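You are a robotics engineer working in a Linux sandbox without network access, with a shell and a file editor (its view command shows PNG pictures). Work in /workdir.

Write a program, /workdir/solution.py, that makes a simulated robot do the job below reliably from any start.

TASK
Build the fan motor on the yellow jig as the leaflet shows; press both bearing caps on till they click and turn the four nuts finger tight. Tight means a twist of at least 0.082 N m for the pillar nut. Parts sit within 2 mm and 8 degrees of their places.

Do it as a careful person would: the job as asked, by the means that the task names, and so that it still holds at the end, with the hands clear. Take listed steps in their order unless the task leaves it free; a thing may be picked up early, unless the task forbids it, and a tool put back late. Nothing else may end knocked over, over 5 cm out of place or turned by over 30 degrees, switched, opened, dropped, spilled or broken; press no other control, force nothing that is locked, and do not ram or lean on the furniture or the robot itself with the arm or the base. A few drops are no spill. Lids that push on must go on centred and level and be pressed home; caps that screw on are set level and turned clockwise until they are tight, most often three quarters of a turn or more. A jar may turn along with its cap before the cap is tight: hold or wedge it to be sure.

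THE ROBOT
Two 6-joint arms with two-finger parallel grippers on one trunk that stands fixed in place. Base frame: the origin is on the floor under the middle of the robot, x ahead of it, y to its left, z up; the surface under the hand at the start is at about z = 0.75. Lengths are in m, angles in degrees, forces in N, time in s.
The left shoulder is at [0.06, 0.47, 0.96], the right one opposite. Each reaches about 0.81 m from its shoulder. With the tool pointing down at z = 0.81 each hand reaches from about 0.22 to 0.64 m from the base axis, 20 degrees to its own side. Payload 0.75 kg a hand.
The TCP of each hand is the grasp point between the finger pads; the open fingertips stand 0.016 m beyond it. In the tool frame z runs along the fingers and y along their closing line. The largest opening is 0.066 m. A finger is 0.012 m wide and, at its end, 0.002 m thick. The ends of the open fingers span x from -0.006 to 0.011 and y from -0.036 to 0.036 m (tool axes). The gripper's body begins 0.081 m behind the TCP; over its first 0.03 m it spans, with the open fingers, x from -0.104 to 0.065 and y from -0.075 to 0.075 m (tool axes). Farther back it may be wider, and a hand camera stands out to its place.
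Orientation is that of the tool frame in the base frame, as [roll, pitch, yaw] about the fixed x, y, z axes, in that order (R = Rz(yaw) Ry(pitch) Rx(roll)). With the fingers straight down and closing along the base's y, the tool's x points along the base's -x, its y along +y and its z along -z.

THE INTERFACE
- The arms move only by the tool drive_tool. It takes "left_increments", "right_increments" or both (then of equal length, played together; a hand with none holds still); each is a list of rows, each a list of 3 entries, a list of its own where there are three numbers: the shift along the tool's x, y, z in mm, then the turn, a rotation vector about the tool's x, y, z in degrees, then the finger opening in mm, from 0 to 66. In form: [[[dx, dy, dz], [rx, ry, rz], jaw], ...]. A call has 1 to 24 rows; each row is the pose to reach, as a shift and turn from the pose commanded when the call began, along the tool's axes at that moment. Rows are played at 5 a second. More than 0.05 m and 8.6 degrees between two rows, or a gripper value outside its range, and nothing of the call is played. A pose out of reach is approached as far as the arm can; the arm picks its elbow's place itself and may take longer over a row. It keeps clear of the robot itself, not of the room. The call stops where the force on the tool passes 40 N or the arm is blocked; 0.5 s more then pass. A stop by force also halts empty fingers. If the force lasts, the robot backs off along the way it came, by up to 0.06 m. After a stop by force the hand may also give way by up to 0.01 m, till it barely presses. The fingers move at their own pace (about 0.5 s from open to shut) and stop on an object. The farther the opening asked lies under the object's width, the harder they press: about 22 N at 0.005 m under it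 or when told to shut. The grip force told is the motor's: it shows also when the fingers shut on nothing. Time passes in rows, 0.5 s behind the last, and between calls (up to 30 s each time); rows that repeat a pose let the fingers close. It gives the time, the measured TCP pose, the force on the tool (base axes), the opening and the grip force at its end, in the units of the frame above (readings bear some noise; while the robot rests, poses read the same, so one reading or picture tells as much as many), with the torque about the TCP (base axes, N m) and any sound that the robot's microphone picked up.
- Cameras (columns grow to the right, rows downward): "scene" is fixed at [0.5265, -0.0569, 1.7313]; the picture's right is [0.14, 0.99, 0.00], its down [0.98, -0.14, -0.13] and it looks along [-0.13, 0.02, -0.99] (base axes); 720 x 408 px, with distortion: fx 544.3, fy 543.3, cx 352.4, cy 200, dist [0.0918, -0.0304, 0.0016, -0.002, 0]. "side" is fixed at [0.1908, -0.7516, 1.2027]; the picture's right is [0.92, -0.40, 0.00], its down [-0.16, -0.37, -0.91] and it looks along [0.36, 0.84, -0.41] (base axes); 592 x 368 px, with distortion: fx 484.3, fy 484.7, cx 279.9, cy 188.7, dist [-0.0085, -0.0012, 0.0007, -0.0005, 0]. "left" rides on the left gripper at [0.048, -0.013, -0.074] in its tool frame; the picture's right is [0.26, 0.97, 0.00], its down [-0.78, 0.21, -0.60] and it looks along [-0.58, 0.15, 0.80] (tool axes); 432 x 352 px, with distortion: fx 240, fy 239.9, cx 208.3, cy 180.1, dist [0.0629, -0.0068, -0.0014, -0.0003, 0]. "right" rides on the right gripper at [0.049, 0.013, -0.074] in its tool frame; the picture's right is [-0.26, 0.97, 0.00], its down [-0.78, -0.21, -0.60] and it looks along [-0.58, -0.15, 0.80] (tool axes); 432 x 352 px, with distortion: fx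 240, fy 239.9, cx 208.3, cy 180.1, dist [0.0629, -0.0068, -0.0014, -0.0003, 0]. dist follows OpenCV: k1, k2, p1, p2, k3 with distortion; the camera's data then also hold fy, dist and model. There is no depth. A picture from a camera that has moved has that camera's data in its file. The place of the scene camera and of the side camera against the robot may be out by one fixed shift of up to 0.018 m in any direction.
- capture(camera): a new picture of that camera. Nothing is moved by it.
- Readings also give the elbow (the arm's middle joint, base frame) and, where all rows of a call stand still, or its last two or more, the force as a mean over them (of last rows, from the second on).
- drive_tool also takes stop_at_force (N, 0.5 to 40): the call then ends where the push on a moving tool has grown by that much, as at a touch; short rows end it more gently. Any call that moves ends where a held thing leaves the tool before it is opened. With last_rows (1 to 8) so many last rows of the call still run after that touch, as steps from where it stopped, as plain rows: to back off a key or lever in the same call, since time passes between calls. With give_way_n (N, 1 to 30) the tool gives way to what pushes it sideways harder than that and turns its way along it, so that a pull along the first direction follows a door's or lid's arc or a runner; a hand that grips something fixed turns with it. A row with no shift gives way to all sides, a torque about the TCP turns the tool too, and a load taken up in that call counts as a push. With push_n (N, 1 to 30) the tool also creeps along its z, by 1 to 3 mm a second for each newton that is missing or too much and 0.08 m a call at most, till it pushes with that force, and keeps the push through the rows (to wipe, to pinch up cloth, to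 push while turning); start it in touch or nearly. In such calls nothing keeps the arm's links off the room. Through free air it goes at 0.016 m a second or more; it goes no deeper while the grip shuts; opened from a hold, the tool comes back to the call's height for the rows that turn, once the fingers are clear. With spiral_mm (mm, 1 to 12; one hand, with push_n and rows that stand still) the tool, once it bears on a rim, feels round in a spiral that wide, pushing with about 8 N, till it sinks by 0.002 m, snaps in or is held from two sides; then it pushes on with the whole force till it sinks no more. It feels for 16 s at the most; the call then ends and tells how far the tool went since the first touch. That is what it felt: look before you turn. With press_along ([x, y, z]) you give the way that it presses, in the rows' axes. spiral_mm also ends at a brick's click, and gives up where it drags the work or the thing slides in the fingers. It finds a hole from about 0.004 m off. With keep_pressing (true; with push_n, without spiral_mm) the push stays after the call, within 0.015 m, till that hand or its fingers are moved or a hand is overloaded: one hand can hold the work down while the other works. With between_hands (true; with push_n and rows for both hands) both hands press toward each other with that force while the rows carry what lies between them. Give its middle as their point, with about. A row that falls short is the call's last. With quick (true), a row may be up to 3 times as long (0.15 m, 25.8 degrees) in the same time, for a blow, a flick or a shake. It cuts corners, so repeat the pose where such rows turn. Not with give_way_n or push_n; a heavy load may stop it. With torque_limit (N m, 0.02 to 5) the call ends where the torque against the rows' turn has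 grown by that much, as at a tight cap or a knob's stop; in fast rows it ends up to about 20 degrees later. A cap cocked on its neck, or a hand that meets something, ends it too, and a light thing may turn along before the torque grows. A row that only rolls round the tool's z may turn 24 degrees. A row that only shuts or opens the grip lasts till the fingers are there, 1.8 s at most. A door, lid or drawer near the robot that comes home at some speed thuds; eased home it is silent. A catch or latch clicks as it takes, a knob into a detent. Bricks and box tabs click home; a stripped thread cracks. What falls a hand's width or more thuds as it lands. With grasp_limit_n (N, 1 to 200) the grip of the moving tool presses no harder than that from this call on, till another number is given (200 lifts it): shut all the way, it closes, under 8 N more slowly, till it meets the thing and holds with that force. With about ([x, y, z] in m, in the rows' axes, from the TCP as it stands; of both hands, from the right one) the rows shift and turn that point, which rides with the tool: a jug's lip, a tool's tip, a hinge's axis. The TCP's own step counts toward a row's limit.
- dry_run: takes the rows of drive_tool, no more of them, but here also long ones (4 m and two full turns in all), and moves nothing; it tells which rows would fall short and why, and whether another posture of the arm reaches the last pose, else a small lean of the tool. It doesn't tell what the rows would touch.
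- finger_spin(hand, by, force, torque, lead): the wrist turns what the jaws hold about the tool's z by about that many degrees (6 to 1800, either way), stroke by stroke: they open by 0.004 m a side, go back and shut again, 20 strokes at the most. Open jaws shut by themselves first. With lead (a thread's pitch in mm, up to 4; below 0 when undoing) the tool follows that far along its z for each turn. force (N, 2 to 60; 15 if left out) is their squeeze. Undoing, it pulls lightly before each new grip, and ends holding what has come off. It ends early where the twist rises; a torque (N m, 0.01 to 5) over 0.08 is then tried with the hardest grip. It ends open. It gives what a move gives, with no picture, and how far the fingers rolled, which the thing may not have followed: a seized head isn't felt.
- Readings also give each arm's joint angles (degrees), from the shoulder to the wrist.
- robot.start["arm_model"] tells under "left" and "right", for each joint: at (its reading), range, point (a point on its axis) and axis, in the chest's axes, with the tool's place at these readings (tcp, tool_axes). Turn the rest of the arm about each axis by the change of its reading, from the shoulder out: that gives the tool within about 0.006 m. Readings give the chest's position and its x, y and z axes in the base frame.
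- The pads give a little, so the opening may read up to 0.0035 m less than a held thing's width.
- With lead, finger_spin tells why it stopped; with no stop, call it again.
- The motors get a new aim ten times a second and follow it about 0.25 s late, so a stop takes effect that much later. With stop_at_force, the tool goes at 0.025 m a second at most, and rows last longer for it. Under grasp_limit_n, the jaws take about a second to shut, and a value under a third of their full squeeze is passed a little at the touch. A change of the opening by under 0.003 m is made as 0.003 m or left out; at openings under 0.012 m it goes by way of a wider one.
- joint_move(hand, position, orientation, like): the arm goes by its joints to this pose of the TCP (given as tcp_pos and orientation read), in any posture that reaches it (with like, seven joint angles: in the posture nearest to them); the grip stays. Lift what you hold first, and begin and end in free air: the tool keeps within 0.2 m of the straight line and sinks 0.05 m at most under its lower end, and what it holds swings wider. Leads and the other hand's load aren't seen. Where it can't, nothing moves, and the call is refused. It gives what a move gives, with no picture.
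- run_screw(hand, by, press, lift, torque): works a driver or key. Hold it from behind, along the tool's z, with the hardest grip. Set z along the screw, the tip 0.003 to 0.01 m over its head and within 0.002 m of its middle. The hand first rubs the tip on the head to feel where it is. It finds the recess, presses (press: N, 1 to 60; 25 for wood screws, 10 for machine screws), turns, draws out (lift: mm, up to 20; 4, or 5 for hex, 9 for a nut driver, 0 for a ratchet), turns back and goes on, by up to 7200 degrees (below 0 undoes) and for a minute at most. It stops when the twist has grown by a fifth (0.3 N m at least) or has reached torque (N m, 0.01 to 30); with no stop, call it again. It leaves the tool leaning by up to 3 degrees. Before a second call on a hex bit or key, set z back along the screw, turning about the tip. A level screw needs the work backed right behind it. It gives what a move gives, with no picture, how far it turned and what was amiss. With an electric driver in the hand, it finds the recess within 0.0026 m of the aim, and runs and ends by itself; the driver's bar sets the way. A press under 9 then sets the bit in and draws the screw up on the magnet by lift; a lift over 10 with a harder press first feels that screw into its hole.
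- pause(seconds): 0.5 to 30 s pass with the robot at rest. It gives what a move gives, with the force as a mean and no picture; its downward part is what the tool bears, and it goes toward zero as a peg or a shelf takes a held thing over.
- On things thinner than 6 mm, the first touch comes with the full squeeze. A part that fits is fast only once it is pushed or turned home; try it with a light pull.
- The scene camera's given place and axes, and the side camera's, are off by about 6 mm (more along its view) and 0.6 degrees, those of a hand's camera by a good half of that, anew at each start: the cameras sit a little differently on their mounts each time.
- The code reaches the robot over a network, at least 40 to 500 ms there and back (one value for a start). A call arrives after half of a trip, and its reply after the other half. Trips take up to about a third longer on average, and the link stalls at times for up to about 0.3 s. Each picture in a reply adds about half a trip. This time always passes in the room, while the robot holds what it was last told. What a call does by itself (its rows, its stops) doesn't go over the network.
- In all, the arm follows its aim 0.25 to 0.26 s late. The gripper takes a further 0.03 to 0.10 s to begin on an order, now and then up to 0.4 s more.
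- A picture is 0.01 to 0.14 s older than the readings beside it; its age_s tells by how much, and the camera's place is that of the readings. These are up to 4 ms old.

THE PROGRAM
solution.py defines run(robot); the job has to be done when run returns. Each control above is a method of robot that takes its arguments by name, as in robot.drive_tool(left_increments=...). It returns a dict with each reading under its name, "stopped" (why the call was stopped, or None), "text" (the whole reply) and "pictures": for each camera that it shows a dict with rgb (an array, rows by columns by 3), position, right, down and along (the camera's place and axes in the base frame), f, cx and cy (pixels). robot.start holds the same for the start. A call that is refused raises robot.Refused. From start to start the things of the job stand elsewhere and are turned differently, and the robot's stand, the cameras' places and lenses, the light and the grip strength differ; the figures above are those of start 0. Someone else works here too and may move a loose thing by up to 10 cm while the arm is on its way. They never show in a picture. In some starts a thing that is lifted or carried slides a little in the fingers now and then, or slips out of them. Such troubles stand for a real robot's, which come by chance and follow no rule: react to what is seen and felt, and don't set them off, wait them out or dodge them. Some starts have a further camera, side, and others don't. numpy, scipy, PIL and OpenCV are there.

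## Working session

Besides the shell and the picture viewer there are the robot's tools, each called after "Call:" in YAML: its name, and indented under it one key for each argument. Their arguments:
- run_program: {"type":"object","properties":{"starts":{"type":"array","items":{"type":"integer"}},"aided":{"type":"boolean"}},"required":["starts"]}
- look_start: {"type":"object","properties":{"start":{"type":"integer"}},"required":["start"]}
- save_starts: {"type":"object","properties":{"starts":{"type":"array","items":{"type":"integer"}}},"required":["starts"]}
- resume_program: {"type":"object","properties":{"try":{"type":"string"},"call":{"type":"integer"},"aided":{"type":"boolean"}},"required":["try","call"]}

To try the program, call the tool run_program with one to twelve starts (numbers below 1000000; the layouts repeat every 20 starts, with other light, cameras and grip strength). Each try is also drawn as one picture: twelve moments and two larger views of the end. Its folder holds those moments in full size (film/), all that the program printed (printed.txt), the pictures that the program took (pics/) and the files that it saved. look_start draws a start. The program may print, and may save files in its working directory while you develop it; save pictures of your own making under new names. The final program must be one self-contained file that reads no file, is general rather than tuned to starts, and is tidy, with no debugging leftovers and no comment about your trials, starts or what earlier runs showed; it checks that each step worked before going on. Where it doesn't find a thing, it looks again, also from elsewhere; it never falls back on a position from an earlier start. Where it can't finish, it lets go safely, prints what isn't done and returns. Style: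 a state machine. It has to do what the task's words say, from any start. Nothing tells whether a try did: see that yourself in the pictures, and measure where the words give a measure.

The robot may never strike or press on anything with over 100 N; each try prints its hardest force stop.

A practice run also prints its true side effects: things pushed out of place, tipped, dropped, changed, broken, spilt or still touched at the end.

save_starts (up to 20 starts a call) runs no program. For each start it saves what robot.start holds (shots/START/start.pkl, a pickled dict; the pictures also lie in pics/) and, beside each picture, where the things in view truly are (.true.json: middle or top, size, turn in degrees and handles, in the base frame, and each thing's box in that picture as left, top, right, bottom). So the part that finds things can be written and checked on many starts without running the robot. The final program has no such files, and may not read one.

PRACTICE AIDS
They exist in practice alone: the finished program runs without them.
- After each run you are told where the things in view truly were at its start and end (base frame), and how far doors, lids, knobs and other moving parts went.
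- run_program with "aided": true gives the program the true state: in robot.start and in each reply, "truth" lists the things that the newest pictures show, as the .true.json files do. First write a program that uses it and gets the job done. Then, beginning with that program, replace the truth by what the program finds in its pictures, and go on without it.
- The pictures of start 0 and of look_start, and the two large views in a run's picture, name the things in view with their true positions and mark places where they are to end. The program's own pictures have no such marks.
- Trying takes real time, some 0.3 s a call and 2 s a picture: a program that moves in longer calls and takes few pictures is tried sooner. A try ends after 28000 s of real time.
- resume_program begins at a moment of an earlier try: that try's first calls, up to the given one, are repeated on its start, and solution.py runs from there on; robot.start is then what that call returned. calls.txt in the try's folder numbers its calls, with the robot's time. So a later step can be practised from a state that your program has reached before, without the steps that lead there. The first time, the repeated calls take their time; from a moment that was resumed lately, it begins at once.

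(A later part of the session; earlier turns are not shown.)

```bash
cd /workdir; cat src/a_geo.py src/b_vis.py
```

```text
from contextlib import suppress
from enum import Enum, auto
from itertools import product
from typing import NamedTuple

import cv2
import numpy as np
from scipy.spatial import ConvexHull, cKDTree
from scipy.spatial.transform import Rotation as Rot

UP = np.array([0., 0., 1.])


def unit(v):
    return v / np.maximum(np.linalg.norm(v, axis=-1, keepdims=True), 1e-12)


def rv(v):
    """The rotation matrix of a rotation vector in degrees."""
    return cv2.Rodrigues(np.radians(np.asarray(v, float)))[0]


def to_rv(R):
    return Rot.from_matrix(R).as_rotvec(degrees=True)


def Ry(a):
    c, s = np.cos(np.radians(a)), np.sin(np.radians(a))
    return np.array([[c, 0, s], [0, 1, 0], [-s, 0, c]])


def Rz(a):
    c, s = np.cos(np.radians(a)), np.sin(np.radians(a))
    return np.array([[c, -s, 0], [s, c, 0], [0, 0, 1]])


def wrap(a, period=360):
    return (a + period / 2) % period - period / 2


def bearing(v):
    return np.degrees(np.arctan2(v[1], v[0]))


def slant(R):
    """How many degrees a frame's z leans from the vertical."""
    return np.degrees(np.arccos(np.clip(R[2, 2], -1, 1)))


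def attitude(heading, tilt):
    """The tool's axes with its closing line level and its fingers pointing down and, by tilt, along heading."""
    return Rz(heading) @ Ry(180 - tilt)


def corners(k):
    return [(k, k), (-k, k), (-k, -k), (k, -k)]
class Frame:
    """A rigid frame (mm). It may ride on a parent; with a prior, a fit may move it."""

    def __init__(self, R=None, p=(0, 0, 0), parent=None):
        self.R = np.eye(3) if R is None else np.array(R, float)
        self.p = np.array(p, float)
        self.parent = parent
        self.prior = None
        self.cov = None

    def world(self):
        if self.parent is None:
            return self.R, self.p
        R, p = self.parent.world()
        return R @ self.R, R @ self.p + p

    def chain(self):
        return [self] + (self.parent.chain() if self.parent else [])

    def loosen(self, shift, turn, lever=(0, 0, 0)):
        """Let a fit move the frame: spreads in mm and degrees, along the parent's axes, about a point."""
        sigma = np.r_[np.broadcast_to(shift, 3), np.radians(np.broadcast_to(turn, 3))]
        A = np.eye(6)
        A[:3, 3:] = np.cross(lever, np.eye(3)).T
        return self.believe(A @ np.diag(np.maximum(sigma, 1e-5) ** 2) @ A.T)

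    def believe(self, cov):
        self.prior = (self.R.copy(), self.p.copy(), np.linalg.inv(cov))
        return self

    def fix(self):
        self.prior = None
        return self

    def nudge(self, d):
        self.p = self.p + d[:3]
        self.R = Rot.from_rotvec(d[3:]).as_matrix() @ self.R

    def offset(self):
        R, p, _ = self.prior
        return np.r_[self.p - p, Rot.from_matrix(self.R @ R.T).as_rotvec()]

    def move_to(self, parent):
        R, p = self.world()
        A, b = parent.world() if parent else (np.eye(3), np.zeros(3))
        self.R, self.p, self.parent = A.T @ R, A.T @ (p - b), parent
        return self


class Shape:
    """What a camera can see of a solid: its rims, the outlines of its round walls, and what it hides."""

    def __init__(self, step=1.5):
        self.step = step
        self.points, self.tangents = np.zeros((0, 3)), np.zeros((0, 3))
        self.walls, self.slabs = np.zeros((0, 5)), np.zeros((0, 7))
        self.hulls = []

    def _count(self, length):
        return max(2, int(round(length / self.step)))

    def line(self, a, b, n=None):
        a, b = np.array(a, float), np.array(b, float)
        n = n or self._count(np.linalg.norm(b - a))
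        t = (np.arange(n)[:, None] + .5) / n
        self.points = np.r_[self.points, a + t * (b - a)]
        self.tangents = np.r_[self.tangents, np.tile((b - a) / n, (n, 1))]
        return self

    def ring(self, r, z, at=(0, 0), arc=(0, 360)):
        span = np.radians(arc[1] - arc[0])
        n = self._count(r * span)
        a = np.radians(arc[0]) + span * (np.arange(n) + .5) / n
        c, s = np.cos(a), np.sin(a)
        self.points = np.r_[self.points, np.c_[at[0] + r * c, at[1] + r * s, z + 0 * a]]
        self.tangents = np.r_[self.tangents, np.c_[-s, c, 0 * a] * r * span / n]
        return self

    def square(self, half, corner, z):
        k = half - corner
        for turn in (0, 90, 180, 270):
            A = Rz(turn)
            self.line(A @ [half, -k, z], A @ [half, k, z])
            if corner > 1:
                self.ring(corner, z, (A @ [k, k, 0])[:2], (turn, turn + 90))
        return self

    def wall(self, r, z0, z1, at=(0, 0)):
        n = self._count(z1 - z0)
        z = z0 + (z1 - z0) * (np.arange(n) + .5) / n
        self.walls = np.r_[self.walls, [[at[0], at[1], h, r, (z1 - z0) / n] for h in z]]
        return self

    def slab(self, half, z0, z1, corner=None, hole=0., at=(0, 0)):
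        self.slabs = np.r_[self.slabs, [[at[0], at[1], half, half if corner is None else corner, hole, z0, z1]]]
        return self

    def tube(self, r, z0, z1, hole=0., at=(0, 0)):
        self.ring(r, z0, at).ring(r, z1, at).wall(r, z0, z1, at).slab(r, z0, z1, hole=hole, at=at)
        return self.ring(hole, z1, at) if hole else self

    def block(self, half, corner, z0, z1, hole=0., foot=True):
        self.square(half, corner, z1).slab(half, z0, z1, corner, hole)
        if foot:
            self.square(half, corner, z0)
        for at in corners(half - corner):
            self.wall(corner, z0, z1, at)
        return self

    def hull(self, points):
        self.hulls.append(np.unique(ConvexHull(points).equations.round(6), axis=0))
        return self

    def edges(self, eye):
        """Edge points and tangents, with the walls' outlines as seen from the eye."""
        w = self.walls
        if not len(w):
            return self.points, self.tangents
        d = eye[:2] - w[:, :2]
        a = np.arctan2(d[:, 1], d[:, 0])
        b = np.arccos(np.minimum(w[:, 3] / np.maximum(np.hypot(*d.T), 1e-6), 1))
        a, w = np.r_[a + b, a - b], np.r_[w, w]
        P = w[:, :3] + w[:, 3:4] * np.c_[np.cos(a), np.sin(a), 0 * a]
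        return np.r_[self.points, P], np.r_[self.tangents, w[:, 4:5] * UP]

    def hides(self, P, eye):
        """Which of these points the solid hides from the eye."""
        D = eye - P
        D[np.abs(D) < 1e-6] = 1e-6
        hidden = np.zeros(len(P), bool)
        if len(self.slabs):
            s = self.slabs[:, None, :]
            ta, tb = (s[..., 5] + .15 - P[:, 2]) / D[:, 2], (s[..., 6] - .15 - P[:, 2]) / D[:, 2]
            ox, oy = P[:, 0] - s[..., 0], P[:, 1] - s[..., 1]
            dd = D[:, 0] ** 2 + D[:, 1] ** 2
            mid = -(ox * D[:, 0] + oy * D[:, 1]) / dd
            outer = (s[..., 2] - s[..., 3]) * 1.4143 + s[..., 3]
            chord = np.sqrt(np.maximum(mid ** 2 + (outer ** 2 - ox ** 2 - oy ** 2) / dd, 0))
            t0 = np.maximum(np.maximum(np.minimum(ta, tb), mid - chord), 0)
            t1 = np.minimum(np.minimum(np.maximum(ta, tb), mid + chord), 1)
            k, i = np.nonzero(t1 > t0)
            t = t0[k, i, None] + (t1 - t0)[k, i, None] * np.linspace(0, 1, 11)
            x, y = ox[k, i, None] + t * D[i, :1], oy[k, i, None] + t * D[i, 1:2]
            half, corner, hole = self.slabs[k, 2:5].T[..., None]
            qx, qy = np.abs(x) - half + corner, np.abs(y) - half + corner
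            depth = corner - np.hypot(np.maximum(qx, 0), np.maximum(qy, 0)) - np.minimum(np.maximum(qx, qy), 0)
            hidden[i[((depth > .12) & ((np.hypot(x, y) > hole + .12) | (hole == 0))).any(1)]] = True
        for planes in self.hulls:
            out, rate = P @ planes[:, :3].T + planes[:, 3], D @ planes[:, :3].T
            t = -out / np.where(np.abs(rate) < 1e-9, 1e-9, rate)
            hidden |= np.where(rate < 0, t, 0).max(1, initial=0) < np.where(rate >= 0, t, 1).min(1, initial=1)
        return hidden

    def distance(self, P):
        """How far each of these points lies outside the solid's slabs."""
        s = self.slabs[:, None, :]
        x, y = P[:, 0] - s[..., 0], P[:, 1] - s[..., 1]
        qx, qy = np.abs(x) - s[..., 2] + s[..., 3], np.abs(y) - s[..., 2] + s[..., 3]
        out = np.hypot(np.maximum(qx, 0), np.maximum(qy, 0)) + np.minimum(np.maximum(qx, qy), 0) - s[..., 3]
        out = np.maximum(out, np.where(s[..., 4] > 0, s[..., 4] - np.hypot(x, y), -99))
        over = np.maximum(s[..., 5] - P[:, 2], P[:, 2] - s[..., 6])
        return (np.hypot(np.maximum(out, 0), np.maximum(over, 0)) + np.minimum(np.maximum(out, over), 0)).min(0, initial=99)


class Body(Frame):
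    def __init__(self, shape, R=None, p=(0, 0, 0), parent=None, name=''):
        super().__init__(R, p, parent)
        self.shape, self.name = shape, name


def camera_axes(pic):
    u, _, v = np.linalg.svd(np.c_[pic['right'], pic['down'], pic['along']])
    return u @ v


def unhidden(X, eye, bodies):
    """Which of these points none of the bodies hides from the eye."""
    seen = np.ones(len(X), bool)
    for b in bodies:
        R, p = b.world()
        if seen.any():
            seen[seen] = ~b.shape.hides((X[seen] - p) @ R, (eye - p) @ R)
    return seen


class View:
    """A picture, its lens and the frame of its camera."""

    def __init__(self, pic, frame, screens=()):
        self.rgb = pic['rgb']
        self.frame, self.screens = frame, list(screens)
        self.focal = np.array([pic['f'], pic.get('fy', pic['f'])])
        self.centre = np.array([pic['cx'], pic['cy']])
        self.dist = np.array(pic.get('dist', np.zeros(5)), float)
        self.size = np.array(self.rgb.shape[1::-1])
        img = cv2.GaussianBlur(self.rgb.astype(np.float32), (0, 0), .6)
        self.img = img
        level = cv2.GaussianBlur(img.mean(2), (0, 0), 2.)[..., None] + 25
        slopes = []
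        for dx, dy in ((1, 0), (0, 1)):
            g = cv2.Scharr(img, cv2.CV_32F, dx, dy) / 32
            shade = (g * img).sum(2, keepdims=True) / ((img * img).sum(2, keepdims=True) + 1) * img
            slopes.append((shade + 2.5 * (g - shade)) / level)
        self.gx, self.gy = slopes

    def local(self, X):
        R, p = self.frame.world()
        return (X - p) @ R

    def pixels(self, C):
        xy = C[..., :2] / np.maximum(C[..., 2:], 1e-3)
        xy = np.clip(xy, -2, 2)
        x, y = xy[..., 0], xy[..., 1]
        k1, k2, p1, p2, k3 = self.dist
        r2 = x * x + y * y
        rr = np.minimum(r2, 1.6)
        k = 1 + rr * (k1 + rr * (k2 + rr * k3))
        return np.stack([x * k + 2 * p1 * x * y + p2 * (r2 + 2 * x * x),
                         y * k + p1 * (r2 + 2 * y * y) + 2 * p2 * x * y], -1) * self.focal + self.centre

    def project(self, X):
        return self.pixels(self.local(np.asarray(X, float)))

    def inside(self, uv, margin=2):
        return ((uv > margin) & (uv < self.size - 1 - margin)).all(-1)

    def rays(self, uv):
        K = np.array([[self.focal[0], 0, self.centre[0]], [0, self.focal[1], self.centre[1]], [0, 0, 1]])
        xy = cv2.undistortPoints(np.asarray(uv, float).reshape(-1, 1, 2), K, self.dist)[:, 0]
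        return unit(np.c_[xy, np.ones(len(xy))] @ self.frame.world()[0].T)

    @staticmethod
    def sample(img, uv):
        flat = np.ascontiguousarray(uv, np.float32).reshape(-1, uv.shape[-2] if uv.ndim > 2 else 1, 2)
        out = [cv2.remap(img, flat[k:k + 30000], None, cv2.INTER_LINEAR) for k in range(0, len(flat), 30000)]
        return np.concatenate(out).reshape(uv.shape[:-1] + img.shape[2:])

    def strength(self, uv, n):
        """How clear an edge with normal n is at these pixels."""
        gx, gy = self.sample(self.gx, uv), self.sample(self.gy, uv)
        nx, ny = n[..., :1].astype(np.float32), n[..., 1:].astype(np.float32)
        across, along = gx * nx + gy * ny, gy * nx - gx * ny
        return np.sqrt((across * across).sum(-1)) - .8 * np.sqrt((along * along).sum(-1))

    def clear(self, X, bodies):
        return unhidden(X, self.frame.world()[1], list(bodies) + [s for s in self.screens if s not in bodies])


class Edges:
    """The edge points of some bodies that a view shows, and where the picture has them."""

    def __init__(self, view, bodies, others=()):
        self.view, self.bodies = view, bodies
        eye = view.frame.world()[1]
        P, X, T, who = [], [], [], []
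        for k, b in enumerate(bodies):
            R, p = b.world()
            a, t = b.shape.edges((eye - p) @ R)
            P.append(a), X.append(a @ R.T + p), T.append(t @ R.T), who.append(np.full(len(a), k))
        P, X, T, who = map(np.concatenate, (P, X, T, who))
        C = view.local(X)
        uv = view.pixels(C)
        keep = (C[:, 2] > 15) & view.inside(uv, 3)
        keep[keep] = view.clear(X[keep], list(bodies) + [b for b in others if b not in bodies])
        self.index = np.nonzero(keep)[0]
        self.P, self.who, self.uv = P[keep], who[keep], uv[keep]
        t = view.project(X[keep] + T[keep] * .5) - view.project(X[keep] - T[keep] * .5)
        self.share = np.minimum(np.linalg.norm(t, axis=1) / 3, 1.3)
        self.normal = unit(t) @ [[0, 1], [-1, 0]]
        self.target, self.weight = self.uv, np.zeros(len(self.uv))

    def seek(self, span):
        """Look along each normal, up to span pixels, for the edge."""
        if not len(self.uv):
            return self
        s = np.arange(-np.ceil(span) - .5, np.ceil(span) + 1, .5)
        at = self.uv[:, None] + s[:, None] * self.normal[:, None]
        m = self.view.strength(at, self.normal[:, None])
        a, b, c = m[:, :-2], m[:, 1:-1], m[:, 2:]
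        clarity = np.maximum(b, 0) ** 2 / (b * b + .05 ** 2)
        score = np.where((b >= a) & (b > c), clarity * np.sqrt(np.abs(b)) * np.exp(-(s[1:-1] / span) ** 2 * 1.5), 0)
        k, i = score.argmax(1), np.arange(len(m))
        fine = .25 * (a[i, k] - c[i, k]) / np.minimum(a[i, k] - 2 * b[i, k] + c[i, k], -1e-9)
        self.target = self.uv + (s[1:-1][k] + np.clip(fine, -.3, .3))[:, None] * self.normal
        self.weight = np.where(score[i, k] > 0, clarity[i, k], 0) * self.share
        return self

    def points(self):
        X = np.empty_like(self.P)
        for k, b in enumerate(self.bodies):
            R, p = b.world()
            X[self.who == k] = self.P[self.who == k] @ R.T + p
        return X

    def misses(self, X=None):
        return ((self.view.project(self.points() if X is None else X) - self.target) * self.normal).sum(1)

    def signs(self, frame):
        """1 where a frame carries the edge point, -1 where it carries the camera, 0 where both or neither."""
        return np.array([frame in b.chain() for b in self.bodies], float)[self.who] - (frame in self.view.frame.chain())

    def rows(self, free):
        """The misses in pixels and their slopes against the free frames."""
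        X = self.points()
        C = self.view.local(X)
        n = self.normal * self.view.focal / C[:, 2:]
        g = np.c_[n, -(n * C[:, :2]).sum(1) / C[:, 2]] @ self.view.frame.world()[0].T
        J = np.zeros((len(X), 6 * len(free)))
        for j, f in enumerate(free):
            sign = self.signs(f)
            i = np.nonzero(sign)[0]
            A = f.parent.world()[0] if f.parent else np.eye(3)
            J[i, 6 * j:6 * j + 6] = sign[i, None] * np.c_[g[i] @ A, np.cross(X[i] - f.world()[1], g[i]) @ A]
        return self.misses(X), J

    def agreement(self, body=None, within=.9):
        """The share of the expected edges that the picture shows, and their length in pixels."""
        i = np.ones(len(self.who), bool) if body is None else self.who == self.bodies.index(body)
        total = self.share[i].sum()
        return (self.weight * (np.abs(self.misses()) < within))[i].sum() / max(total, 1e-6), 3 * total


def fit(sightings, free, others=(), spans=(5, 3, 2, 1.5)):
    """Move the free frames till the bodies' edges lie on those in the pictures. sightings: (view, bodies)."""
    for span in spans:
        found = [Edges(view, bodies, others).seek(span) for view, bodies in sightings]
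        for scale in (span * .6, span * .4, span * .3):
            H, g = np.zeros((6 * len(free),) * 2), np.zeros(6 * len(free))
            for e in found:
                r, J = e.rows(free)
                w = e.weight / (1 + (r / scale) ** 2) ** 2 / max(scale, .8) ** 2
                H += J.T @ (J * w[:, None])
                g += J.T @ (w * r)
            for j, f in enumerate(free):
                k = slice(6 * j, 6 * j + 6)
                H[k, k] += f.prior[2]
                g[k] += f.prior[2] @ f.offset()
            cov = np.linalg.inv(H)
            step = -cov @ g
            for j, f in enumerate(free):
                k = slice(6 * j, 6 * j + 6)
                f.nudge(step[k])
                f.cov = cov[k, k]
    return found


BINS = 8


def nearest_edges(view):
    """For each direction of an edge's normal and each pixel: the nearest pixel with such an edge."""
    if not hasattr(view, 'nearest'):
        xx, yy, xy = (view.gx ** 2).sum(2), (view.gy ** 2).sum(2), (view.gx * view.gy).sum(2)
        angle = .5 * np.arctan2(2 * xy, xx - yy)
        size = np.sqrt(np.hypot(xx - yy, 2 * xy)) * 4000
        ridge = cv2.Canny((size * np.cos(angle)).astype(np.int16), (size * np.sin(angle)).astype(np.int16),
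                          110, 200, L2gradient=True) > 0
        view.nearest = np.zeros((BINS, *angle.shape, 2), np.int16)
        for k in range(BINS):
            on = ridge & (np.abs(np.cos(angle - k * np.pi / BINS)) > np.cos(.85 * np.pi / BINS))
            on[0, 0] = True
            label = cv2.distanceTransformWithLabels((~on).astype(np.uint8), cv2.DIST_L2, 3,
                                                    labelType=cv2.DIST_LABEL_PIXEL)[1]
            view.nearest[k] = np.argwhere(on)[:, ::-1][label - 1]
    return view.nearest


def search(sightings, frame, others=(), tries=200, spread=1.):
    """Try many poses of a frame within its prior, draw each toward the pictures' edges and keep the best."""
    sets = []
    for view, bodies in sightings:
        e = Edges(view, bodies, others)
        sign = e.signs(frame)
        share = e.share * (sign != 0)
        if share.sum() > 3:
            i = np.unique(np.searchsorted(np.cumsum(share), np.linspace(.001, .999, 320) * share.sum()))
            bins = np.round(np.arctan2(*e.normal[i].T[::-1]) / np.pi * BINS).astype(int) % BINS
            sets.append((view, e.points()[i], sign[i[0]], e.rows([frame])[1][i], e.normal[i], bins, share.sum() / len(i)))
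    info, now, origin = frame.prior[2], frame.offset(), frame.world()[1]
    axes = frame.parent.world()[0] if frame.parent else np.eye(3)
    D = np.random.default_rng(0).standard_normal((tries, 6)) @ np.linalg.cholesky(np.linalg.inv(info)).T * spread - now
    D[0] = 0
    for scale in (14, 10, 7, 5, 4, 4, 3, 2.5, 2, 1.5, 1.5) if sets else ():
        H, g = np.tile(info, (len(D), 1, 1)), (D + now) @ info
        score = -.5 * (g * (D + now)).sum(1)
        shift, turn = D[:, None, :3] @ axes.T, Rot.from_rotvec(D[:, 3:] @ axes.T).as_matrix()
        for view, X, sign, J, normal, bins, share in sets:
            moved = (X - origin) @ turn.transpose(0, 2, 1) + shift if sign > 0 else (X - origin - shift) @ turn
            at = view.project(moved + origin)
            x, y = np.moveaxis(np.clip(np.round(at), 0, view.size - 1).astype(int), 2, 0)
            miss = at - nearest_edges(view)[bins, y, x]
            near = share / (1 + (miss ** 2).sum(2) / scale ** 2) ** 2
            H += (near @ (J[:, :, None] * J[:, None]).reshape(-1, 36)).reshape(-1, 6, 6) / scale ** 2
            g += (near * (miss * normal).sum(2)) @ J / scale ** 2
            score += near.sum(1)
        D -= np.linalg.solve(H, g[..., None])[..., 0]
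        if scale <= 4:
            D = D[np.argsort(-score)[:len(D) // 2 + 1]]
    frame.nudge(D[0])
```

```bash
cd /workdir; cat src/c_arm.py src/d_parts.py src/e_plan.py
```

```text
UPPER_ARM, FOREARM, HAND = np.array([60., 0., 300.]), 300., 199.7
CAMERA_MOUNT = {'left': ([-31.15, -24.0, 72.46], [48.5, -12.9, -72.9]),
                'right': ([-25.68, -33.4, 100.8], [48.5, 12.9, -73.6])}
OPEN = 66.
SAG = np.array([0, .13, .07, .08, .1, 0])
FRICTION, LOAD_FRICTION = np.array([.17, 0, .3, .15, .15, .15]), np.array([0, .095, 0, 0, 0, 0])
STIFFNESS = np.array([.75, 4.6, 4., 1.36, .65, .18])
PRESS_STIFFNESS = np.array([1.5, 4.3, 4.2, 1.4, 1.2, 1.])
NUDGES = np.stack(np.meshgrid(*[np.linspace(-1.5, 1.5, 7)] * 3), -1).reshape(-1, 3)
ERRORS = np.r_[.8, 1, 1, 2.5, 2.5, 2.5, 3, 3, 3, .7, .7, .7, 11, 11, 4, .3, .3, 1, .4, .4, .4, .15, .15, .15]
LOCAL = slice(18, 24)


def finger_edges(side):
    m = np.array([1, side, 1])
    return (Shape().line([10.9, 0, 16.1] * m, [1, 0, 16.1] * m, 14)
            .line([10.9, 1.63, 16.1] * m, [19.5, 23.74, -30] * m, 40)
            .line([1, 0, 16.1] * m, [-19.05, 5.47, -40] * m, 40))


def skin(sections, step):
    """Points on a solid whose cross-sections (z, x0, x1, y0, y1) are rectangles."""
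    sections, points = np.array(sections, float), []
    for z in np.linspace(sections[0, 0], sections[-1, 0], int(np.ptp(sections[:, 0]) / step) + 2):
        x0, x1, y0, y1 = (np.interp(z, sections[:, 0], column) for column in sections.T[1:])
        x, y = np.meshgrid(*(np.linspace(a, b, int((b - a) / step) + 2) for a, b in ((x0, x1), (y0, y1))))
        rim = (x == x0) | (x == x1) | (y == y0) | (y == y1) | (z == sections[-1, 0])
        points.append(np.c_[x[rim], y[rim], np.full(rim.sum(), z)])
    return np.concatenate(points)


FINGER = [(-72, -18, 18, 7.5, 25), (-52, -24, 28, 7, 26), (-44, -21.5, 30, 6.7, 26), (-36, -18.5, 27.5, 6, 24.6),
          (16.1, 1, 10.9, 0, 1.6)]
FINGER_SKIN = skin(FINGER, 2.5)
HAND_SKIN = np.r_[skin([(-115, -28, 28, -76, 76), (-72, -20, 20, -72, 72)], 6),
                  skin([(-98, 20, 68, -28, 28), (-68, 38, 62, -26, 26)], 6),
                  skin([(-150, -105, -28, -28, 28), (-95, -105, -55, -28, 28)], 8),
                  skin([(-240, -35, 35, -35, 35), (-115, -30, 30, -30, 30)], 10)]
PINCH = np.array([5.9, 0, 14.])


def finger_solid(side):
    m = np.array([1, side, 1])
    blade = [[11.5, -.6, 16.7], [.4, -.6, 16.7], [11.5, 2.2, 16.7], [.4, 2.2, 16.7], [22.3, 5.7, -40], [22.3, 28.5, -40],
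             [-20.5, 4.9, -40], [-20.5, 27, -40], [-27, 7, -60], [-27, 27, -60], [21, 8, -72], [21, 28, -72]]
    knee = [[x, y, z] for x, z in ((21, -34), (30, -43), (32, -50), (28, -58), (15, -62), (15, -36)) for y in (6, 28)]
    return Shape().hull(blade * m).hull(knee * m)


FINGERS = {side: finger_solid(side) for side in (1, -1)}


def fingers(tool, gap):
    return [Body(FINGERS[s], p=(0, s * gap / 2, 0), parent=tool) for s in (1, -1)]


def hand_skin(gap, load=None):
    """Points on a hand and on what it holds, in the tool's frame."""
    finger = FINGER_SKIN + [0, gap / 2, 0]
    held = np.zeros((0, 3))
    if load is not None:
        held = np.r_[load.shape.points, [[0, 0, load.shape.slabs[:, 5].min()]]] @ load.R.T + load.p
    return np.r_[finger, finger * [1, -1, 1], HAND_SKIN, held]


def clearance(R, p, points, bodies, least=25.):
    """The least distance between some bodies and these points of a hand at a pose."""
    X = points @ R.T + p
    for body in bodies:
        A, b = body.world()
        slabs = body.shape.slabs
        if X[:, 2].min() < b[2] + slabs[:, 6].max() + 40 * (1 - A[2, 2]) + least:
            P = (X - b) @ A
            wide = (np.abs(slabs[:, :2]).max(1) + slabs[:, 2]).max() + least
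            near = (np.abs(P[:, 0]) < wide) & (np.abs(P[:, 1]) < wide) & (P[:, 2] < slabs[:, 6].max() + least)
            least = body.shape.distance(P[near]).min(initial=least)
    return least


class Trouble(Exception):
    """Something hasn't gone as it should."""


class Slip(Trouble):
    """What the fingers held has left them."""


class Arm:
    """One arm: its kinematics, what the camera has shown of their errors, and moves that allow for its friction."""

    def __init__(self, robot, name):
        self.robot, self.name = robot, name
        self.side = 1 if name == 'right' else -1
        self.shoulder = np.array([60., -470. * self.side, 960.])
        self.errors, self.doubt = np.zeros(len(ERRORS)), np.diag(ERRORS ** 2)
        self.errors[6] = -2.3
        self.jaw, self.load, self.weight, self.clicks = OPEN, None, 0., 0
        self.take(robot.start)
        self.seen_at = self.goal = self.aim = self.q
        self.sense, self.trim, self.way = np.zeros(6), np.zeros((2, 6)), np.zeros(6)
        self.mount = self.find_mount(robot.start['pictures'][name])

    def forward(self, q):
        """The tool's axes and place at these joint angles, and their slopes (mm and degrees per degree)."""
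        s = self.side
        R1 = Rz(s * q[0])
        R3 = R1 @ Ry(q[1] + q[2])
        elbow = self.shoulder + R1 @ Ry(q[1]) @ UPPER_ARM
        wrist = elbow + R3[:, 2] * FOREARM
        R5 = R3 @ Rz(s * q[3]) @ Ry(q[4])
        p = wrist + R5[:, 2] * HAND
        axes = np.array([s * UP, R1[:, 1], R1[:, 1], s * R3[:, 2], R5[:, 1], s * R5[:, 2]])
        levers = p - np.array([self.shoulder, self.shoulder, elbow, wrist, wrist, wrist])
        return R5 @ Rz(s * q[5]), p, np.c_[np.radians(np.cross(axes, levers)), axes].T

    def inverse(self, R, p):
        """The joint angles for a pose; beyond the reach, those of the stretched arm."""
        w = p - R[:, 2] * HAND - self.shoulder
        a, b = np.linalg.norm(UPPER_ARM), FOREARM
        bend = np.arccos(np.clip((w @ w - a * a - b * b) / (2 * a * b), -1, 1))
        crook = np.arctan2(UPPER_ARM[0], UPPER_ARM[2])
        q1 = np.degrees(np.arctan2(np.hypot(*w[:2]), w[2]) - np.arctan2(b * np.sin(bend), a + b * np.cos(bend)) - crook)
        q2 = np.degrees(bend + crook)
        M = (Rz(bearing(w)) @ Ry(q1 + q2)).T @ R
        return np.array([self.side * bearing(w), q1, q2, self.side * bearing(M[:, 2]), slant(M),
                         self.side * bearing([-M[2, 0], M[2, 1]])])

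    def take(self, reply):
        """Note the readings of a reply."""
        n = self.name
        self.read(np.delete(reply[n + '_joint angles'], 2),
                  Rot.from_euler('xyz', reply[n + '_orientation'], degrees=True).as_matrix(),
                  np.array(reply[n + '_tcp_pos']) * 1000)
        self.gap = reply[n + '_finger_gap'] * 1000
        self.force = np.array(reply.get(n + '_mean force', reply[n + '_wrist_force']))
        self.torque = np.array(reply[n + '_wrist_torque'])
        self.clicks += any(sound in str(reply.get('heard')) for sound in ('snap', 'click'))

    def read(self, q, R, p):
        A, b, J = self.forward(q)
        self.q = q + np.linalg.solve(J.T @ J + np.eye(6), J.T @ np.r_[p - b, to_rv(R @ A.T)])

    def pose(self, q=None, errors=None):
        """Where the tool truly is at these joint readings."""
        e = self.errors if errors is None else errors
        R, p, _ = self.forward((self.q if q is None else q) + e[:6])
        base = rv(e[15:18])
        return (rv(e[21:24]) @ base @ R @ rv(e[9:12]),
                base @ (p + R @ e[6:9] - self.shoulder) + self.shoulder + e[12:15] + e[18:21])

    def joints(self, R, p):
        """The joint readings at which the tool truly has this pose."""
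        e = self.errors
        base = rv(e[15:18])
        A = base.T @ rv(e[21:24]).T @ R @ rv(e[9:12]).T
        return self.inverse(A, base.T @ (p - self.shoulder - e[12:15] - e[18:21]) + self.shoulder - A @ e[6:9]) - e[:6]

    def command(self, q, sense):
        """The command that brings the joints to q against gravity and, in the sense that they move, friction."""
        load = -self.forward(q)[2][2]
        trim = self.trim[0] * (1 - sense) / 2 + self.trim[1] * (1 + sense) / 2
        give = self.weight * np.degrees(load) / 1000 / STIFFNESS
        return q - load * SAG - give + (FRICTION + np.abs(load) * LOAD_FRICTION + .35 * np.abs(give)) * sense - trim

    def head_for(self, q):
        self.sense = np.clip(self.sense + (q - self.goal) / .08, -1, 1)
        self.goal = q
        return self.command(q, self.sense)

    def strain(self, q):
        """How far the shoulder's command has to lead it to raise the arm here."""
        return (q - self.command(q, -np.ones(6)))[1] - self.trim[0, 1]

    def jump(self, q):
        """A short move through free air by an absolute command, which is more exact than rows are."""
        aim = self.head_for(q)
        R, p, _ = self.forward(aim)
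        try:
            self.take(self.robot.joint_move(hand=self.name, position=list(p / 1000), like=list(np.insert(aim, 2, 0)),
                                            orientation=list(Rot.from_matrix(R).as_euler('xyz', degrees=True))))
            self.aim = aim
        except self.robot.Refused:
            self.follow([q])

    def halt(self):
        """Stay where the arm has got to."""
        self.goal, self.aim, self.sense = self.q, self.q, np.zeros(6)
        self.jump(self.q)

    def way_down(self, q, height, point):
        """The joints' travel that sinks a point by this height, with a slight turn so that no joint stands still."""
        R, _, J = self.forward(q)
        ways = np.c_[-height * UP - np.cross(np.radians(NUDGES), R @ point), NUDGES] @ np.linalg.inv(J).T
        lively = np.minimum(np.abs(ways) / [.25, .4, .5, .7, .7, .3], 1).min(1)
        return ways[np.argmax(lively - .15 * np.linalg.norm(NUDGES, axis=1))]

    def settle(self, R, p, across, along, point=PINCH, height=8):
        """Come down on a pose, again if need be, till a point of the tool is this near to its place. Returns the miss."""
        if np.linalg.norm(self.pose()[1] - p) > height + 8:
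            self.go(R, p + (height + 3) * UP, pace=10)
        shift = np.zeros(3)
        for k in range(4):
            q = self.joints(R, p + shift)
            way = self.way_down(q, height, point)
            self.jump(q - way)
            self.jump(q)
            A, b = self.pose()
            miss = A @ point + b - R @ point - p
            if np.hypot(*miss[:2]) < across and abs(miss[2]) < along:
                break
            self.trim[(self.sense > 0) * 1, range(6)] += np.clip(self.q - q, -.5, .5) * .3
            self.trim = np.clip(self.trim, -.7, .7)
            shift -= np.clip(miss, -4, 4) * (.65 if k == 0 else .35)
        self.way = way / height
        return miss

    def sink(self, depth):
        """Go on down the way that the arm has settled, so that no joint turns back."""
        self.follow([self.goal + self.way * d for d in np.linspace(0, depth, int(depth / 3) + 2)[1:]])

    def drive(self, aims, jaws=None, **options):
        """Play joint commands, one a row."""
        jaws = np.broadcast_to(self.jaw if jaws is None else jaws, len(aims))
        for k in range(0, len(aims), 24):
            A, b, _ = self.forward(self.aim)
            poses = [self.forward(q)[:2] for q in aims[k:k + 24]]
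            rows = [[list(A.T @ (p - b)), list(to_rv(A.T @ R)), float(jaw)] for (R, p), jaw in zip(poses, jaws[k:])]
            reply = self.robot.drive_tool(**{self.name + '_increments': rows}, **options)
            self.take(reply)
            self.aim, self.jaw = aims[k + len(rows) - 1], rows[-1][2]
            if reply['stopped'] or np.abs(self.q - self.aim).max() > 9:
                self.halt()
                why = str(reply['stopped'])
                raise (Slip if 'left the tool' in why else Trouble)(f'the {self.name} arm stopped short: {why}')

    def follow(self, path, jaws=None, **options):
        """Go through these joint readings, one a row, with each joint's friction taken up ahead of it."""
        aims = [self.head_for(q) for q in path]
        rows, openings, last = [], [], self.aim
        for q, jaw in zip(aims, np.broadcast_to(self.jaw if jaws is None else jaws, len(aims))):
            n = self.rows_between(last, q, 44, 7.5)
            rows += [last + (q - last) * (k + 1) / n for k in range(n)]
            openings += [jaw] * n
            last = q
        self.drive(rows, openings, **options)

    def rows_between(self, q0, q1, mm, degrees):
        rates = [self.forward(q)[2] @ (q1 - q0) for q in np.linspace(q0, q1, 1 if np.abs(q1 - q0).max() < 5 else 5)]
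        return int(max(max(np.linalg.norm(r[:3]) / mm, np.linalg.norm(r[3:]) / degrees) for r in rates)) + 1

    def line(self, R, p, pace, start=None):
        """Joint readings along a straight way to a pose, at pace mm a row, slowing toward the end."""
        A, b = start or self.pose(self.goal)
        turn = to_rv(R @ A.T)
        n = int(max(np.linalg.norm(p - b) / pace, np.linalg.norm(turn) / min(pace, 6))) + 1
        steps = np.r_[np.ones(n - 1), .6, .3, .1]
        return [self.joints(rv(turn * t) @ A, b + (p - b) * t) for t in np.cumsum(steps) / steps.sum()]

    def go(self, R, p, pace=12, jaw=None):
        self.follow(self.line(R, p, pace), jaw)

    def swing(self, q0, q1):
        """Joint readings along a steady turn of the joints, slowing toward the end."""
        steps = np.r_[.5, np.ones(self.rows_between(q0, q1, 32, 7) - 1), .6, .3, .1]
        return [q0 + (q1 - q0) * t for t in np.cumsum(steps) / steps.sum()]

    def grip(self, jaw, **options):
        self.drive([self.aim] * 2, jaw, **options)

    def find_mount(self, pic):
        """Where the camera truly sits on the gripper, from the open fingers in its picture."""
        camera = Frame(rv(CAMERA_MOUNT[self.name][0]), CAMERA_MOUNT[self.name][1]).loosen(4, .35)
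        sightings = [(View(pic, camera), [Body(finger_edges(s), p=(0, s * self.gap / 2, 0)) for s in (1, -1)])]
        search(sightings, camera)
        fit(sightings, [camera], spans=(4, 3, 2, 1.5))
        return camera.fix()

    def look(self, pic=None):
        """A view from the hand's camera; its tool frame is as loose as the arm's errors are unknown."""
        pic = pic or self.robot.capture(camera=self.name)['pictures'][self.name]
        R = camera_axes(pic) @ rv(CAMERA_MOUNT[self.name][0]).T
        self.read(self.q, R, np.array(pic['position']) * 1000 - R @ CAMERA_MOUNT[self.name][1])
        tool = Frame()
        view = View(pic, Frame(self.mount.R, self.mount.p, tool), fingers(tool, self.gap))
        view.tool, view.arm, view.q = tool, self, self.q
        return self.expect(view)

    def expect(self, view):
        """Set a view's tool frame to what the readings and the known errors make of it."""
        keep = np.ones(len(ERRORS))
        keep[LOCAL] = np.exp(-np.linalg.norm(view.q - self.seen_at) / 60)
        self.errors, self.seen_at = self.errors * keep, view.q
        self.doubt = self.doubt * np.outer(keep, keep) + np.diag((1 - keep ** 2) * ERRORS ** 2)
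        R, p = view.tool.R, view.tool.p = self.pose(view.q)
        nudged = [self.pose(view.q, self.errors + d) for d in np.eye(len(ERRORS)) * .01]
        view.slopes = np.array([np.r_[b - p, np.radians(to_rv(A @ R.T))] for A, b in nudged]).T / .01
        noise = np.diag(np.r_[[.2] * 3, np.radians([.08] * 3)] ** 2)
        view.tool.believe(view.slopes @ self.doubt @ view.slopes.T + noise)
        return view

    def learn(self, view):
        """Take over what a fit has made of a view's tool frame."""
        info = view.tool.prior[2]
        gain = self.doubt @ view.slopes.T @ info
        self.errors = self.errors + gain @ view.tool.offset()
        self.doubt = self.doubt - gain @ (np.linalg.inv(info) - view.tool.cov) @ gain.T
ROD_PITCH, ROD_RADIUS, ROD_TOP, JIG_TOP, SHAFT_TOP = 22.5, 2.25, 95.3, 23.8, 96.9


def jig_shape():
    s = Shape(3).block(50.3, 6.8, 0, JIG_TOP).ring(6.3, JIG_TOP)
    for at in corners(ROD_PITCH):
        s.wall(ROD_RADIUS, JIG_TOP, ROD_TOP - 3, at).slab(ROD_RADIUS, JIG_TOP, ROD_TOP, at=at)
    return s


def plate(z0, z1, hole=0., corner=5.4, bore=2.9):
    s = Shape(2).block(29.05, corner, z0, z1, hole)
    for at in corners(ROD_PITCH):
        s.ring(bore, z1, at)
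    return s


def nut_shape():
    s = Shape().ring(2.35, 17.8)
    tips = [Rz(60 * k) @ [6.83, 0, 0] for k in range(6)]
    for a, b in zip(tips, np.roll(tips, 1, 0)):
        s.line(a, b).line(a + 17.8 * UP, b + 17.8 * UP).line(a, a + 17.8 * UP)
    return s.slab(5.9, 0, 17.8).hull([a * .98 + z * UP for a in tips for z in (.1, 17.7)])


class Kind(NamedTuple):
    """A kind of thing. Its patch is a ring (inner and outer radius, height) that shows its colour, which is given
    against the mat's as brightness, red less blue, and green less the two."""
    shape: Shape
    count: int
    period: int
    radius: float
    patch: tuple
    colour: tuple
    stand: float = 0
    weight: float = 0


KINDS = {
    'jig': Kind(jig_shape(), 1, 90, 68, (10, 45, JIG_TOP), (.14, 1.47, .28)),
    'rear bell': Kind(plate(0, 19.5, 25.2).slab(29, 0, 3.7, 5.4, 4.8).ring(25.2, 19.5).ring(25.2, 3.9).ring(8.45, 4.6),
                      1, 90, 39, (10, 27, 11), (-.9, .28, -.01), weight=.6),
    'front bell': Kind(plate(0, 19.8).ring(8.55, 21.5).ring(4.85, 19.8), 1, 90, 39, (10, 27, 16), (.4, .34, .01),
                       weight=.6),
    'stator': Kind(plate(0, 19.7, corner=5, bore=2.8).slab(23, 19.7, 27, hole=18), 1, 90, 39, (18.5, 22.5, 26),
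                   (-.45, 1.39, 0), stand=10.1, weight=3.6),
    'armature': Kind(Shape(2).tube(17.5, 0, 21.7).wall(3.55, 21.7, 94.5).ring(2.4, SHAFT_TOP).slab(3.5, -31, SHAFT_TOP),
                     1, 0, 17.5, (5, 16, 20), (.13, .42, .03), stand=34.3, weight=2),
    'bush': Kind(Shape().ring(6.6, 10.4).ring(4, 10.4).wall(7.25, 3, 8).ring(6.6, 0).slab(6.6, 0, 10.4).slab(7.25, 2.5, 8.5),
                 2, 0, 7.25, (2, 6.5, 6), (-.63, 1.1, .15)),
    'felt': Kind(Shape().tube(11.4, 0, 7.1, 7.8).ring(7.8, 0), 2, 0, 11.4, (8.3, 11, 6), (.64, .39, .03)),
    'cap': Kind(Shape().tube(14.7, 0, 12.6, 5.75), 2, 0, 14.7, (6.5, 13.5, 12), (.08, .51, .04)),
    'spacer': Kind(Shape().tube(7.5, 0, 13, 4.4), 1, 0, 7.5, (4.5, 7, 11), (.37, .41, .04)),
    'washer': Kind(Shape().tube(6.4, 0, 2.2, 3.3), 4, 0, 6.4, (3.5, 6, 2), (-.22, 1.04, -.23), stand=10.4),
    'nut': Kind(nut_shape(), 4, 60, 6.8, (0, 5, 10), (-.8, 1.35, .32), stand=1.8),
}
ARMATURE_BLOCK = Shape().slab(25, 0, 31)
FOOT = {'stator': 8.}
class Step(NamedTuple):
    """A step of the leaflet. Heights are those of the part's underside over the mat."""
    name: str
    hand: str
    tilts: tuple
    grip: tuple
    width: float
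    stages: tuple
    low: float
    rest: float
    at: tuple = (0, 0)


RODS, SHAFT = ('jig', ROD_TOP, .55), 139.5
ROD_ORDER = [(ROD_PITCH * x, ROD_PITCH * y) for x, y in ((1, 1), (1, -1), (-1, 1), (-1, -1))]
STEPS = [
    Step('rear bell', 'right', (22, 28, 35), (10, 5.9), 58.1, (RODS,), 21.5, 23.8),
    Step('bush', 'left', (37, 40), (7.2, 7.8), 14.5, (('rear bell', 28, .5),), 25.5, 27.5),
    Step('felt', 'left', (37, 40), (5.8, 7.8), 22.8, (('bush', 38, .5),), 29, 29.5),
    Step('cap', 'left', (37, 40), (10, 7), 29.4, (('rear bell', 37.2, .55),), 28, 28.6),
    Step('stator', 'right', (49, 45), (11, 5.9), 58.1, (RODS,), 41.3, 43.2),
    Step('armature', 'left', (48, 44), (66, 5.9), 7.1, (('rear bell', 72, .5),), 40, 42.6),
    Step('spacer', 'left', (41, 45), (7, 7), 15, (('armature', SHAFT, .5),), 64, 65),
    Step('front bell', 'right', (28, 35), (10, 5.9), 58.1, (('armature', SHAFT - 16, .8), RODS), 61, 63.3),
    Step('bush', 'right', (28, 35, 41), (5, 7), 14.5, (('armature', SHAFT, .4),), 81.3, 83.6),
    Step('felt', 'right', (28, 35, 41), (4, 7), 22.8, (('armature', SHAFT, 1.5), ('bush', 94.2, .5)), 83, 85.4),
    Step('cap', 'right', (28, 35, 41), (7, 7), 29.4, (('armature', SHAFT, .8), ('bush', 93, .55)), 82.5, 84.2),
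    *[Step('washer', 'right', (22, 28, 34, 40), (-.5, 7.5), 12.8, (RODS,), 88, 83.6, at) for at in ROD_ORDER],
    *[Step('nut', 'right', (25, 30, 35, 40, 45), (13, 5.9), 12.2, (RODS,), 89, 86.2, at) for at in ROD_ORDER],
]
TIP = 16.1
OPEN_HAND = cKDTree(hand_skin(OPEN))
HAND_SKETCH = OPEN_HAND.data[np.unique((OPEN_HAND.data // 14).astype(int), axis=0, return_index=True)[1]]


def apart(one, other):
    """The least distance between two hands at these poses, up to 60 mm."""
    (R, p), (A, b) = one, other
    if np.linalg.norm(p - b) > 520:
        return 60.
    return min(OPEN_HAND.query((HAND_SKETCH @ R.T + p - b) @ A, distance_upper_bound=60)[0].min(), 60.)


def ease(q):
    """How well the arm moves at these joint angles: 1 is at ease, below 0 it is too near a limit or a singularity."""
    return min(1, (q[2] - 33) / 14, (q[4] - 14) / 14, (122 - q[4]) / 10, (66 - q[1]) / 4,
               (165 - abs(q[3])) / 20, (165 - abs(q[5])) / 20)


def grasp_pose(step, point, heading, tilt):
    """The tool's pose with the fingertips on a step's part that stands at a point."""
    R = attitude(heading, tilt)
    return R, point + step.grip[0] * UP - R @ [step.grip[1], 0, TIP]


def rate_grasp(arm, step, point, heading, tilt, hands, bodies, ups):
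    """How good a grasp is for the arm and for the room round the fingers, also some way above: 1 at best, below 0 bad."""
    R, p = grasp_pose(step, point, heading, tilt)
    score = min(ease(arm.joints(R, p + up * UP)) for up in (ups[0], ups[-1]))
    for hand, up in product(hands, ups):
        if score > -.3:
            score = min(score, (clearance(R, p + up * UP, hand, bodies, 6) + 1) / 6)
    return score


def best_heading(arm, step, point, yaw, tilt, gaps, bodies, ups):
    """The best of the headings from which an arm can hold a part at a point, with its score."""
    ahead, period = bearing(point - arm.shoulder), KINDS[step.name].period
    headings = ahead + wrap(yaw + np.arange(0, 360, period or 5) - ahead)
    hands = [hand_skin(min(gap, OPEN)) for gap in gaps]
    liked = 0 if period == 90 else ahead
    return max((rate_grasp(arm, step, point, h, tilt, hands, bodies, ups) - abs(h - liked) / 400, h)
               for h in headings if abs(h - ahead) < 75)


def widest_stroke(arm, step, point, tilt, bodies):
    """The widest clockwise sweep of headings over which an arm can turn a nut: its span and its first heading.
    Since the shutting fingers square the nut, more than a whole number of flats gains nothing."""
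    hands, best, span = [hand_skin(gap) for gap in (step.width - 1, step.width + 8)], (0, 0), -5
    for h in bearing(point - arm.shoulder) + np.arange(-80, 81, 5):
        span = span + 5 if rate_grasp(arm, step, point, h, tilt, hands, bodies, (-1, 6)) > .3 else -5
        best = max(best, (span, h))
    span = min(best[0], 120 if best[0] >= 120 else 60)
    return span, best[1] - (best[0] - span) / 2


def upright(part, heading, yaw):
    """The tool's axes that hold a part upright, at about this heading and, if the part is square, at this yaw."""
    up = part.R[:, 2]
    y = unit(np.array([0, 1., 0]) - up * up[1])
    R = Rz(heading) @ np.array([np.cross(y, up), y, up])
    return Rz(wrap(yaw - bearing(R @ part.R[:, 0]), 90)) @ R if KINDS[part.name].period == 90 else R


def vantage(arm, point, heading, tilt, height=235):
    """The pose from which a hand's camera, at this height over a point, sees it clear of the fingers."""
    R = attitude(heading, tilt)
    ray = R @ arm.mount.R @ [0, -.3, 1]
    return R, point + ray * height / ray[2] - R @ arm.mount.p


def lookout(arm, parts, worker, bodies):
    """A pose from which a hand's camera sees some parts from the side while the other hand goes through its poses."""
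    X = np.concatenate([patch_points(part) for part in parts])
    X[:, 2] += max(0, parts[0].shape.slabs[:, 6].min() - KINDS[parts[0].name].patch[2])
    point, eye, (A, b) = X.mean(0), arm.mount.p, worker[0]
    across = unit((point - A @ eye - b)[:2])
    choices = []
    for heading, tilt, away, dip in product(bearing(point - arm.shoulder) + np.arange(-50, 51, 10), (15, 25, 35, 45, 55),
                                            (140, 160, 185, 220), (0, 12, 22)):
        R = attitude(heading, tilt)
        ray = R @ arm.mount.R @ [0, -np.sin(np.radians(dip)), np.cos(np.radians(dip))]
        choices.append((away / 60 + 2 * abs(unit(ray[:2]) @ across) + abs(ray[2] + .5) * 2 + dip / 60,
                        R, point - ray * away - R @ eye))
    best, screens = (np.inf, None, None), bodies + fingers(Frame(A, b), 2 * KINDS[parts[0].name].radius)
    for cost, R, p in sorted(choices, key=lambda c: c[0]):
        if (cost < best[0] and ease(arm.joints(R, p)) > .2 and all(apart((R, p), pose) > 20 for pose in worker)
                and clearance(R, p, OPEN_HAND.data, bodies) > 20):
            hidden = 1 - unhidden(X, R @ eye + p, screens + fingers(Frame(R, p), OPEN)).mean()
            best = min(best, (cost + 3 * hidden, R, p), key=lambda c: c[0])
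    return best[1:] if best[1] is not None else None
```

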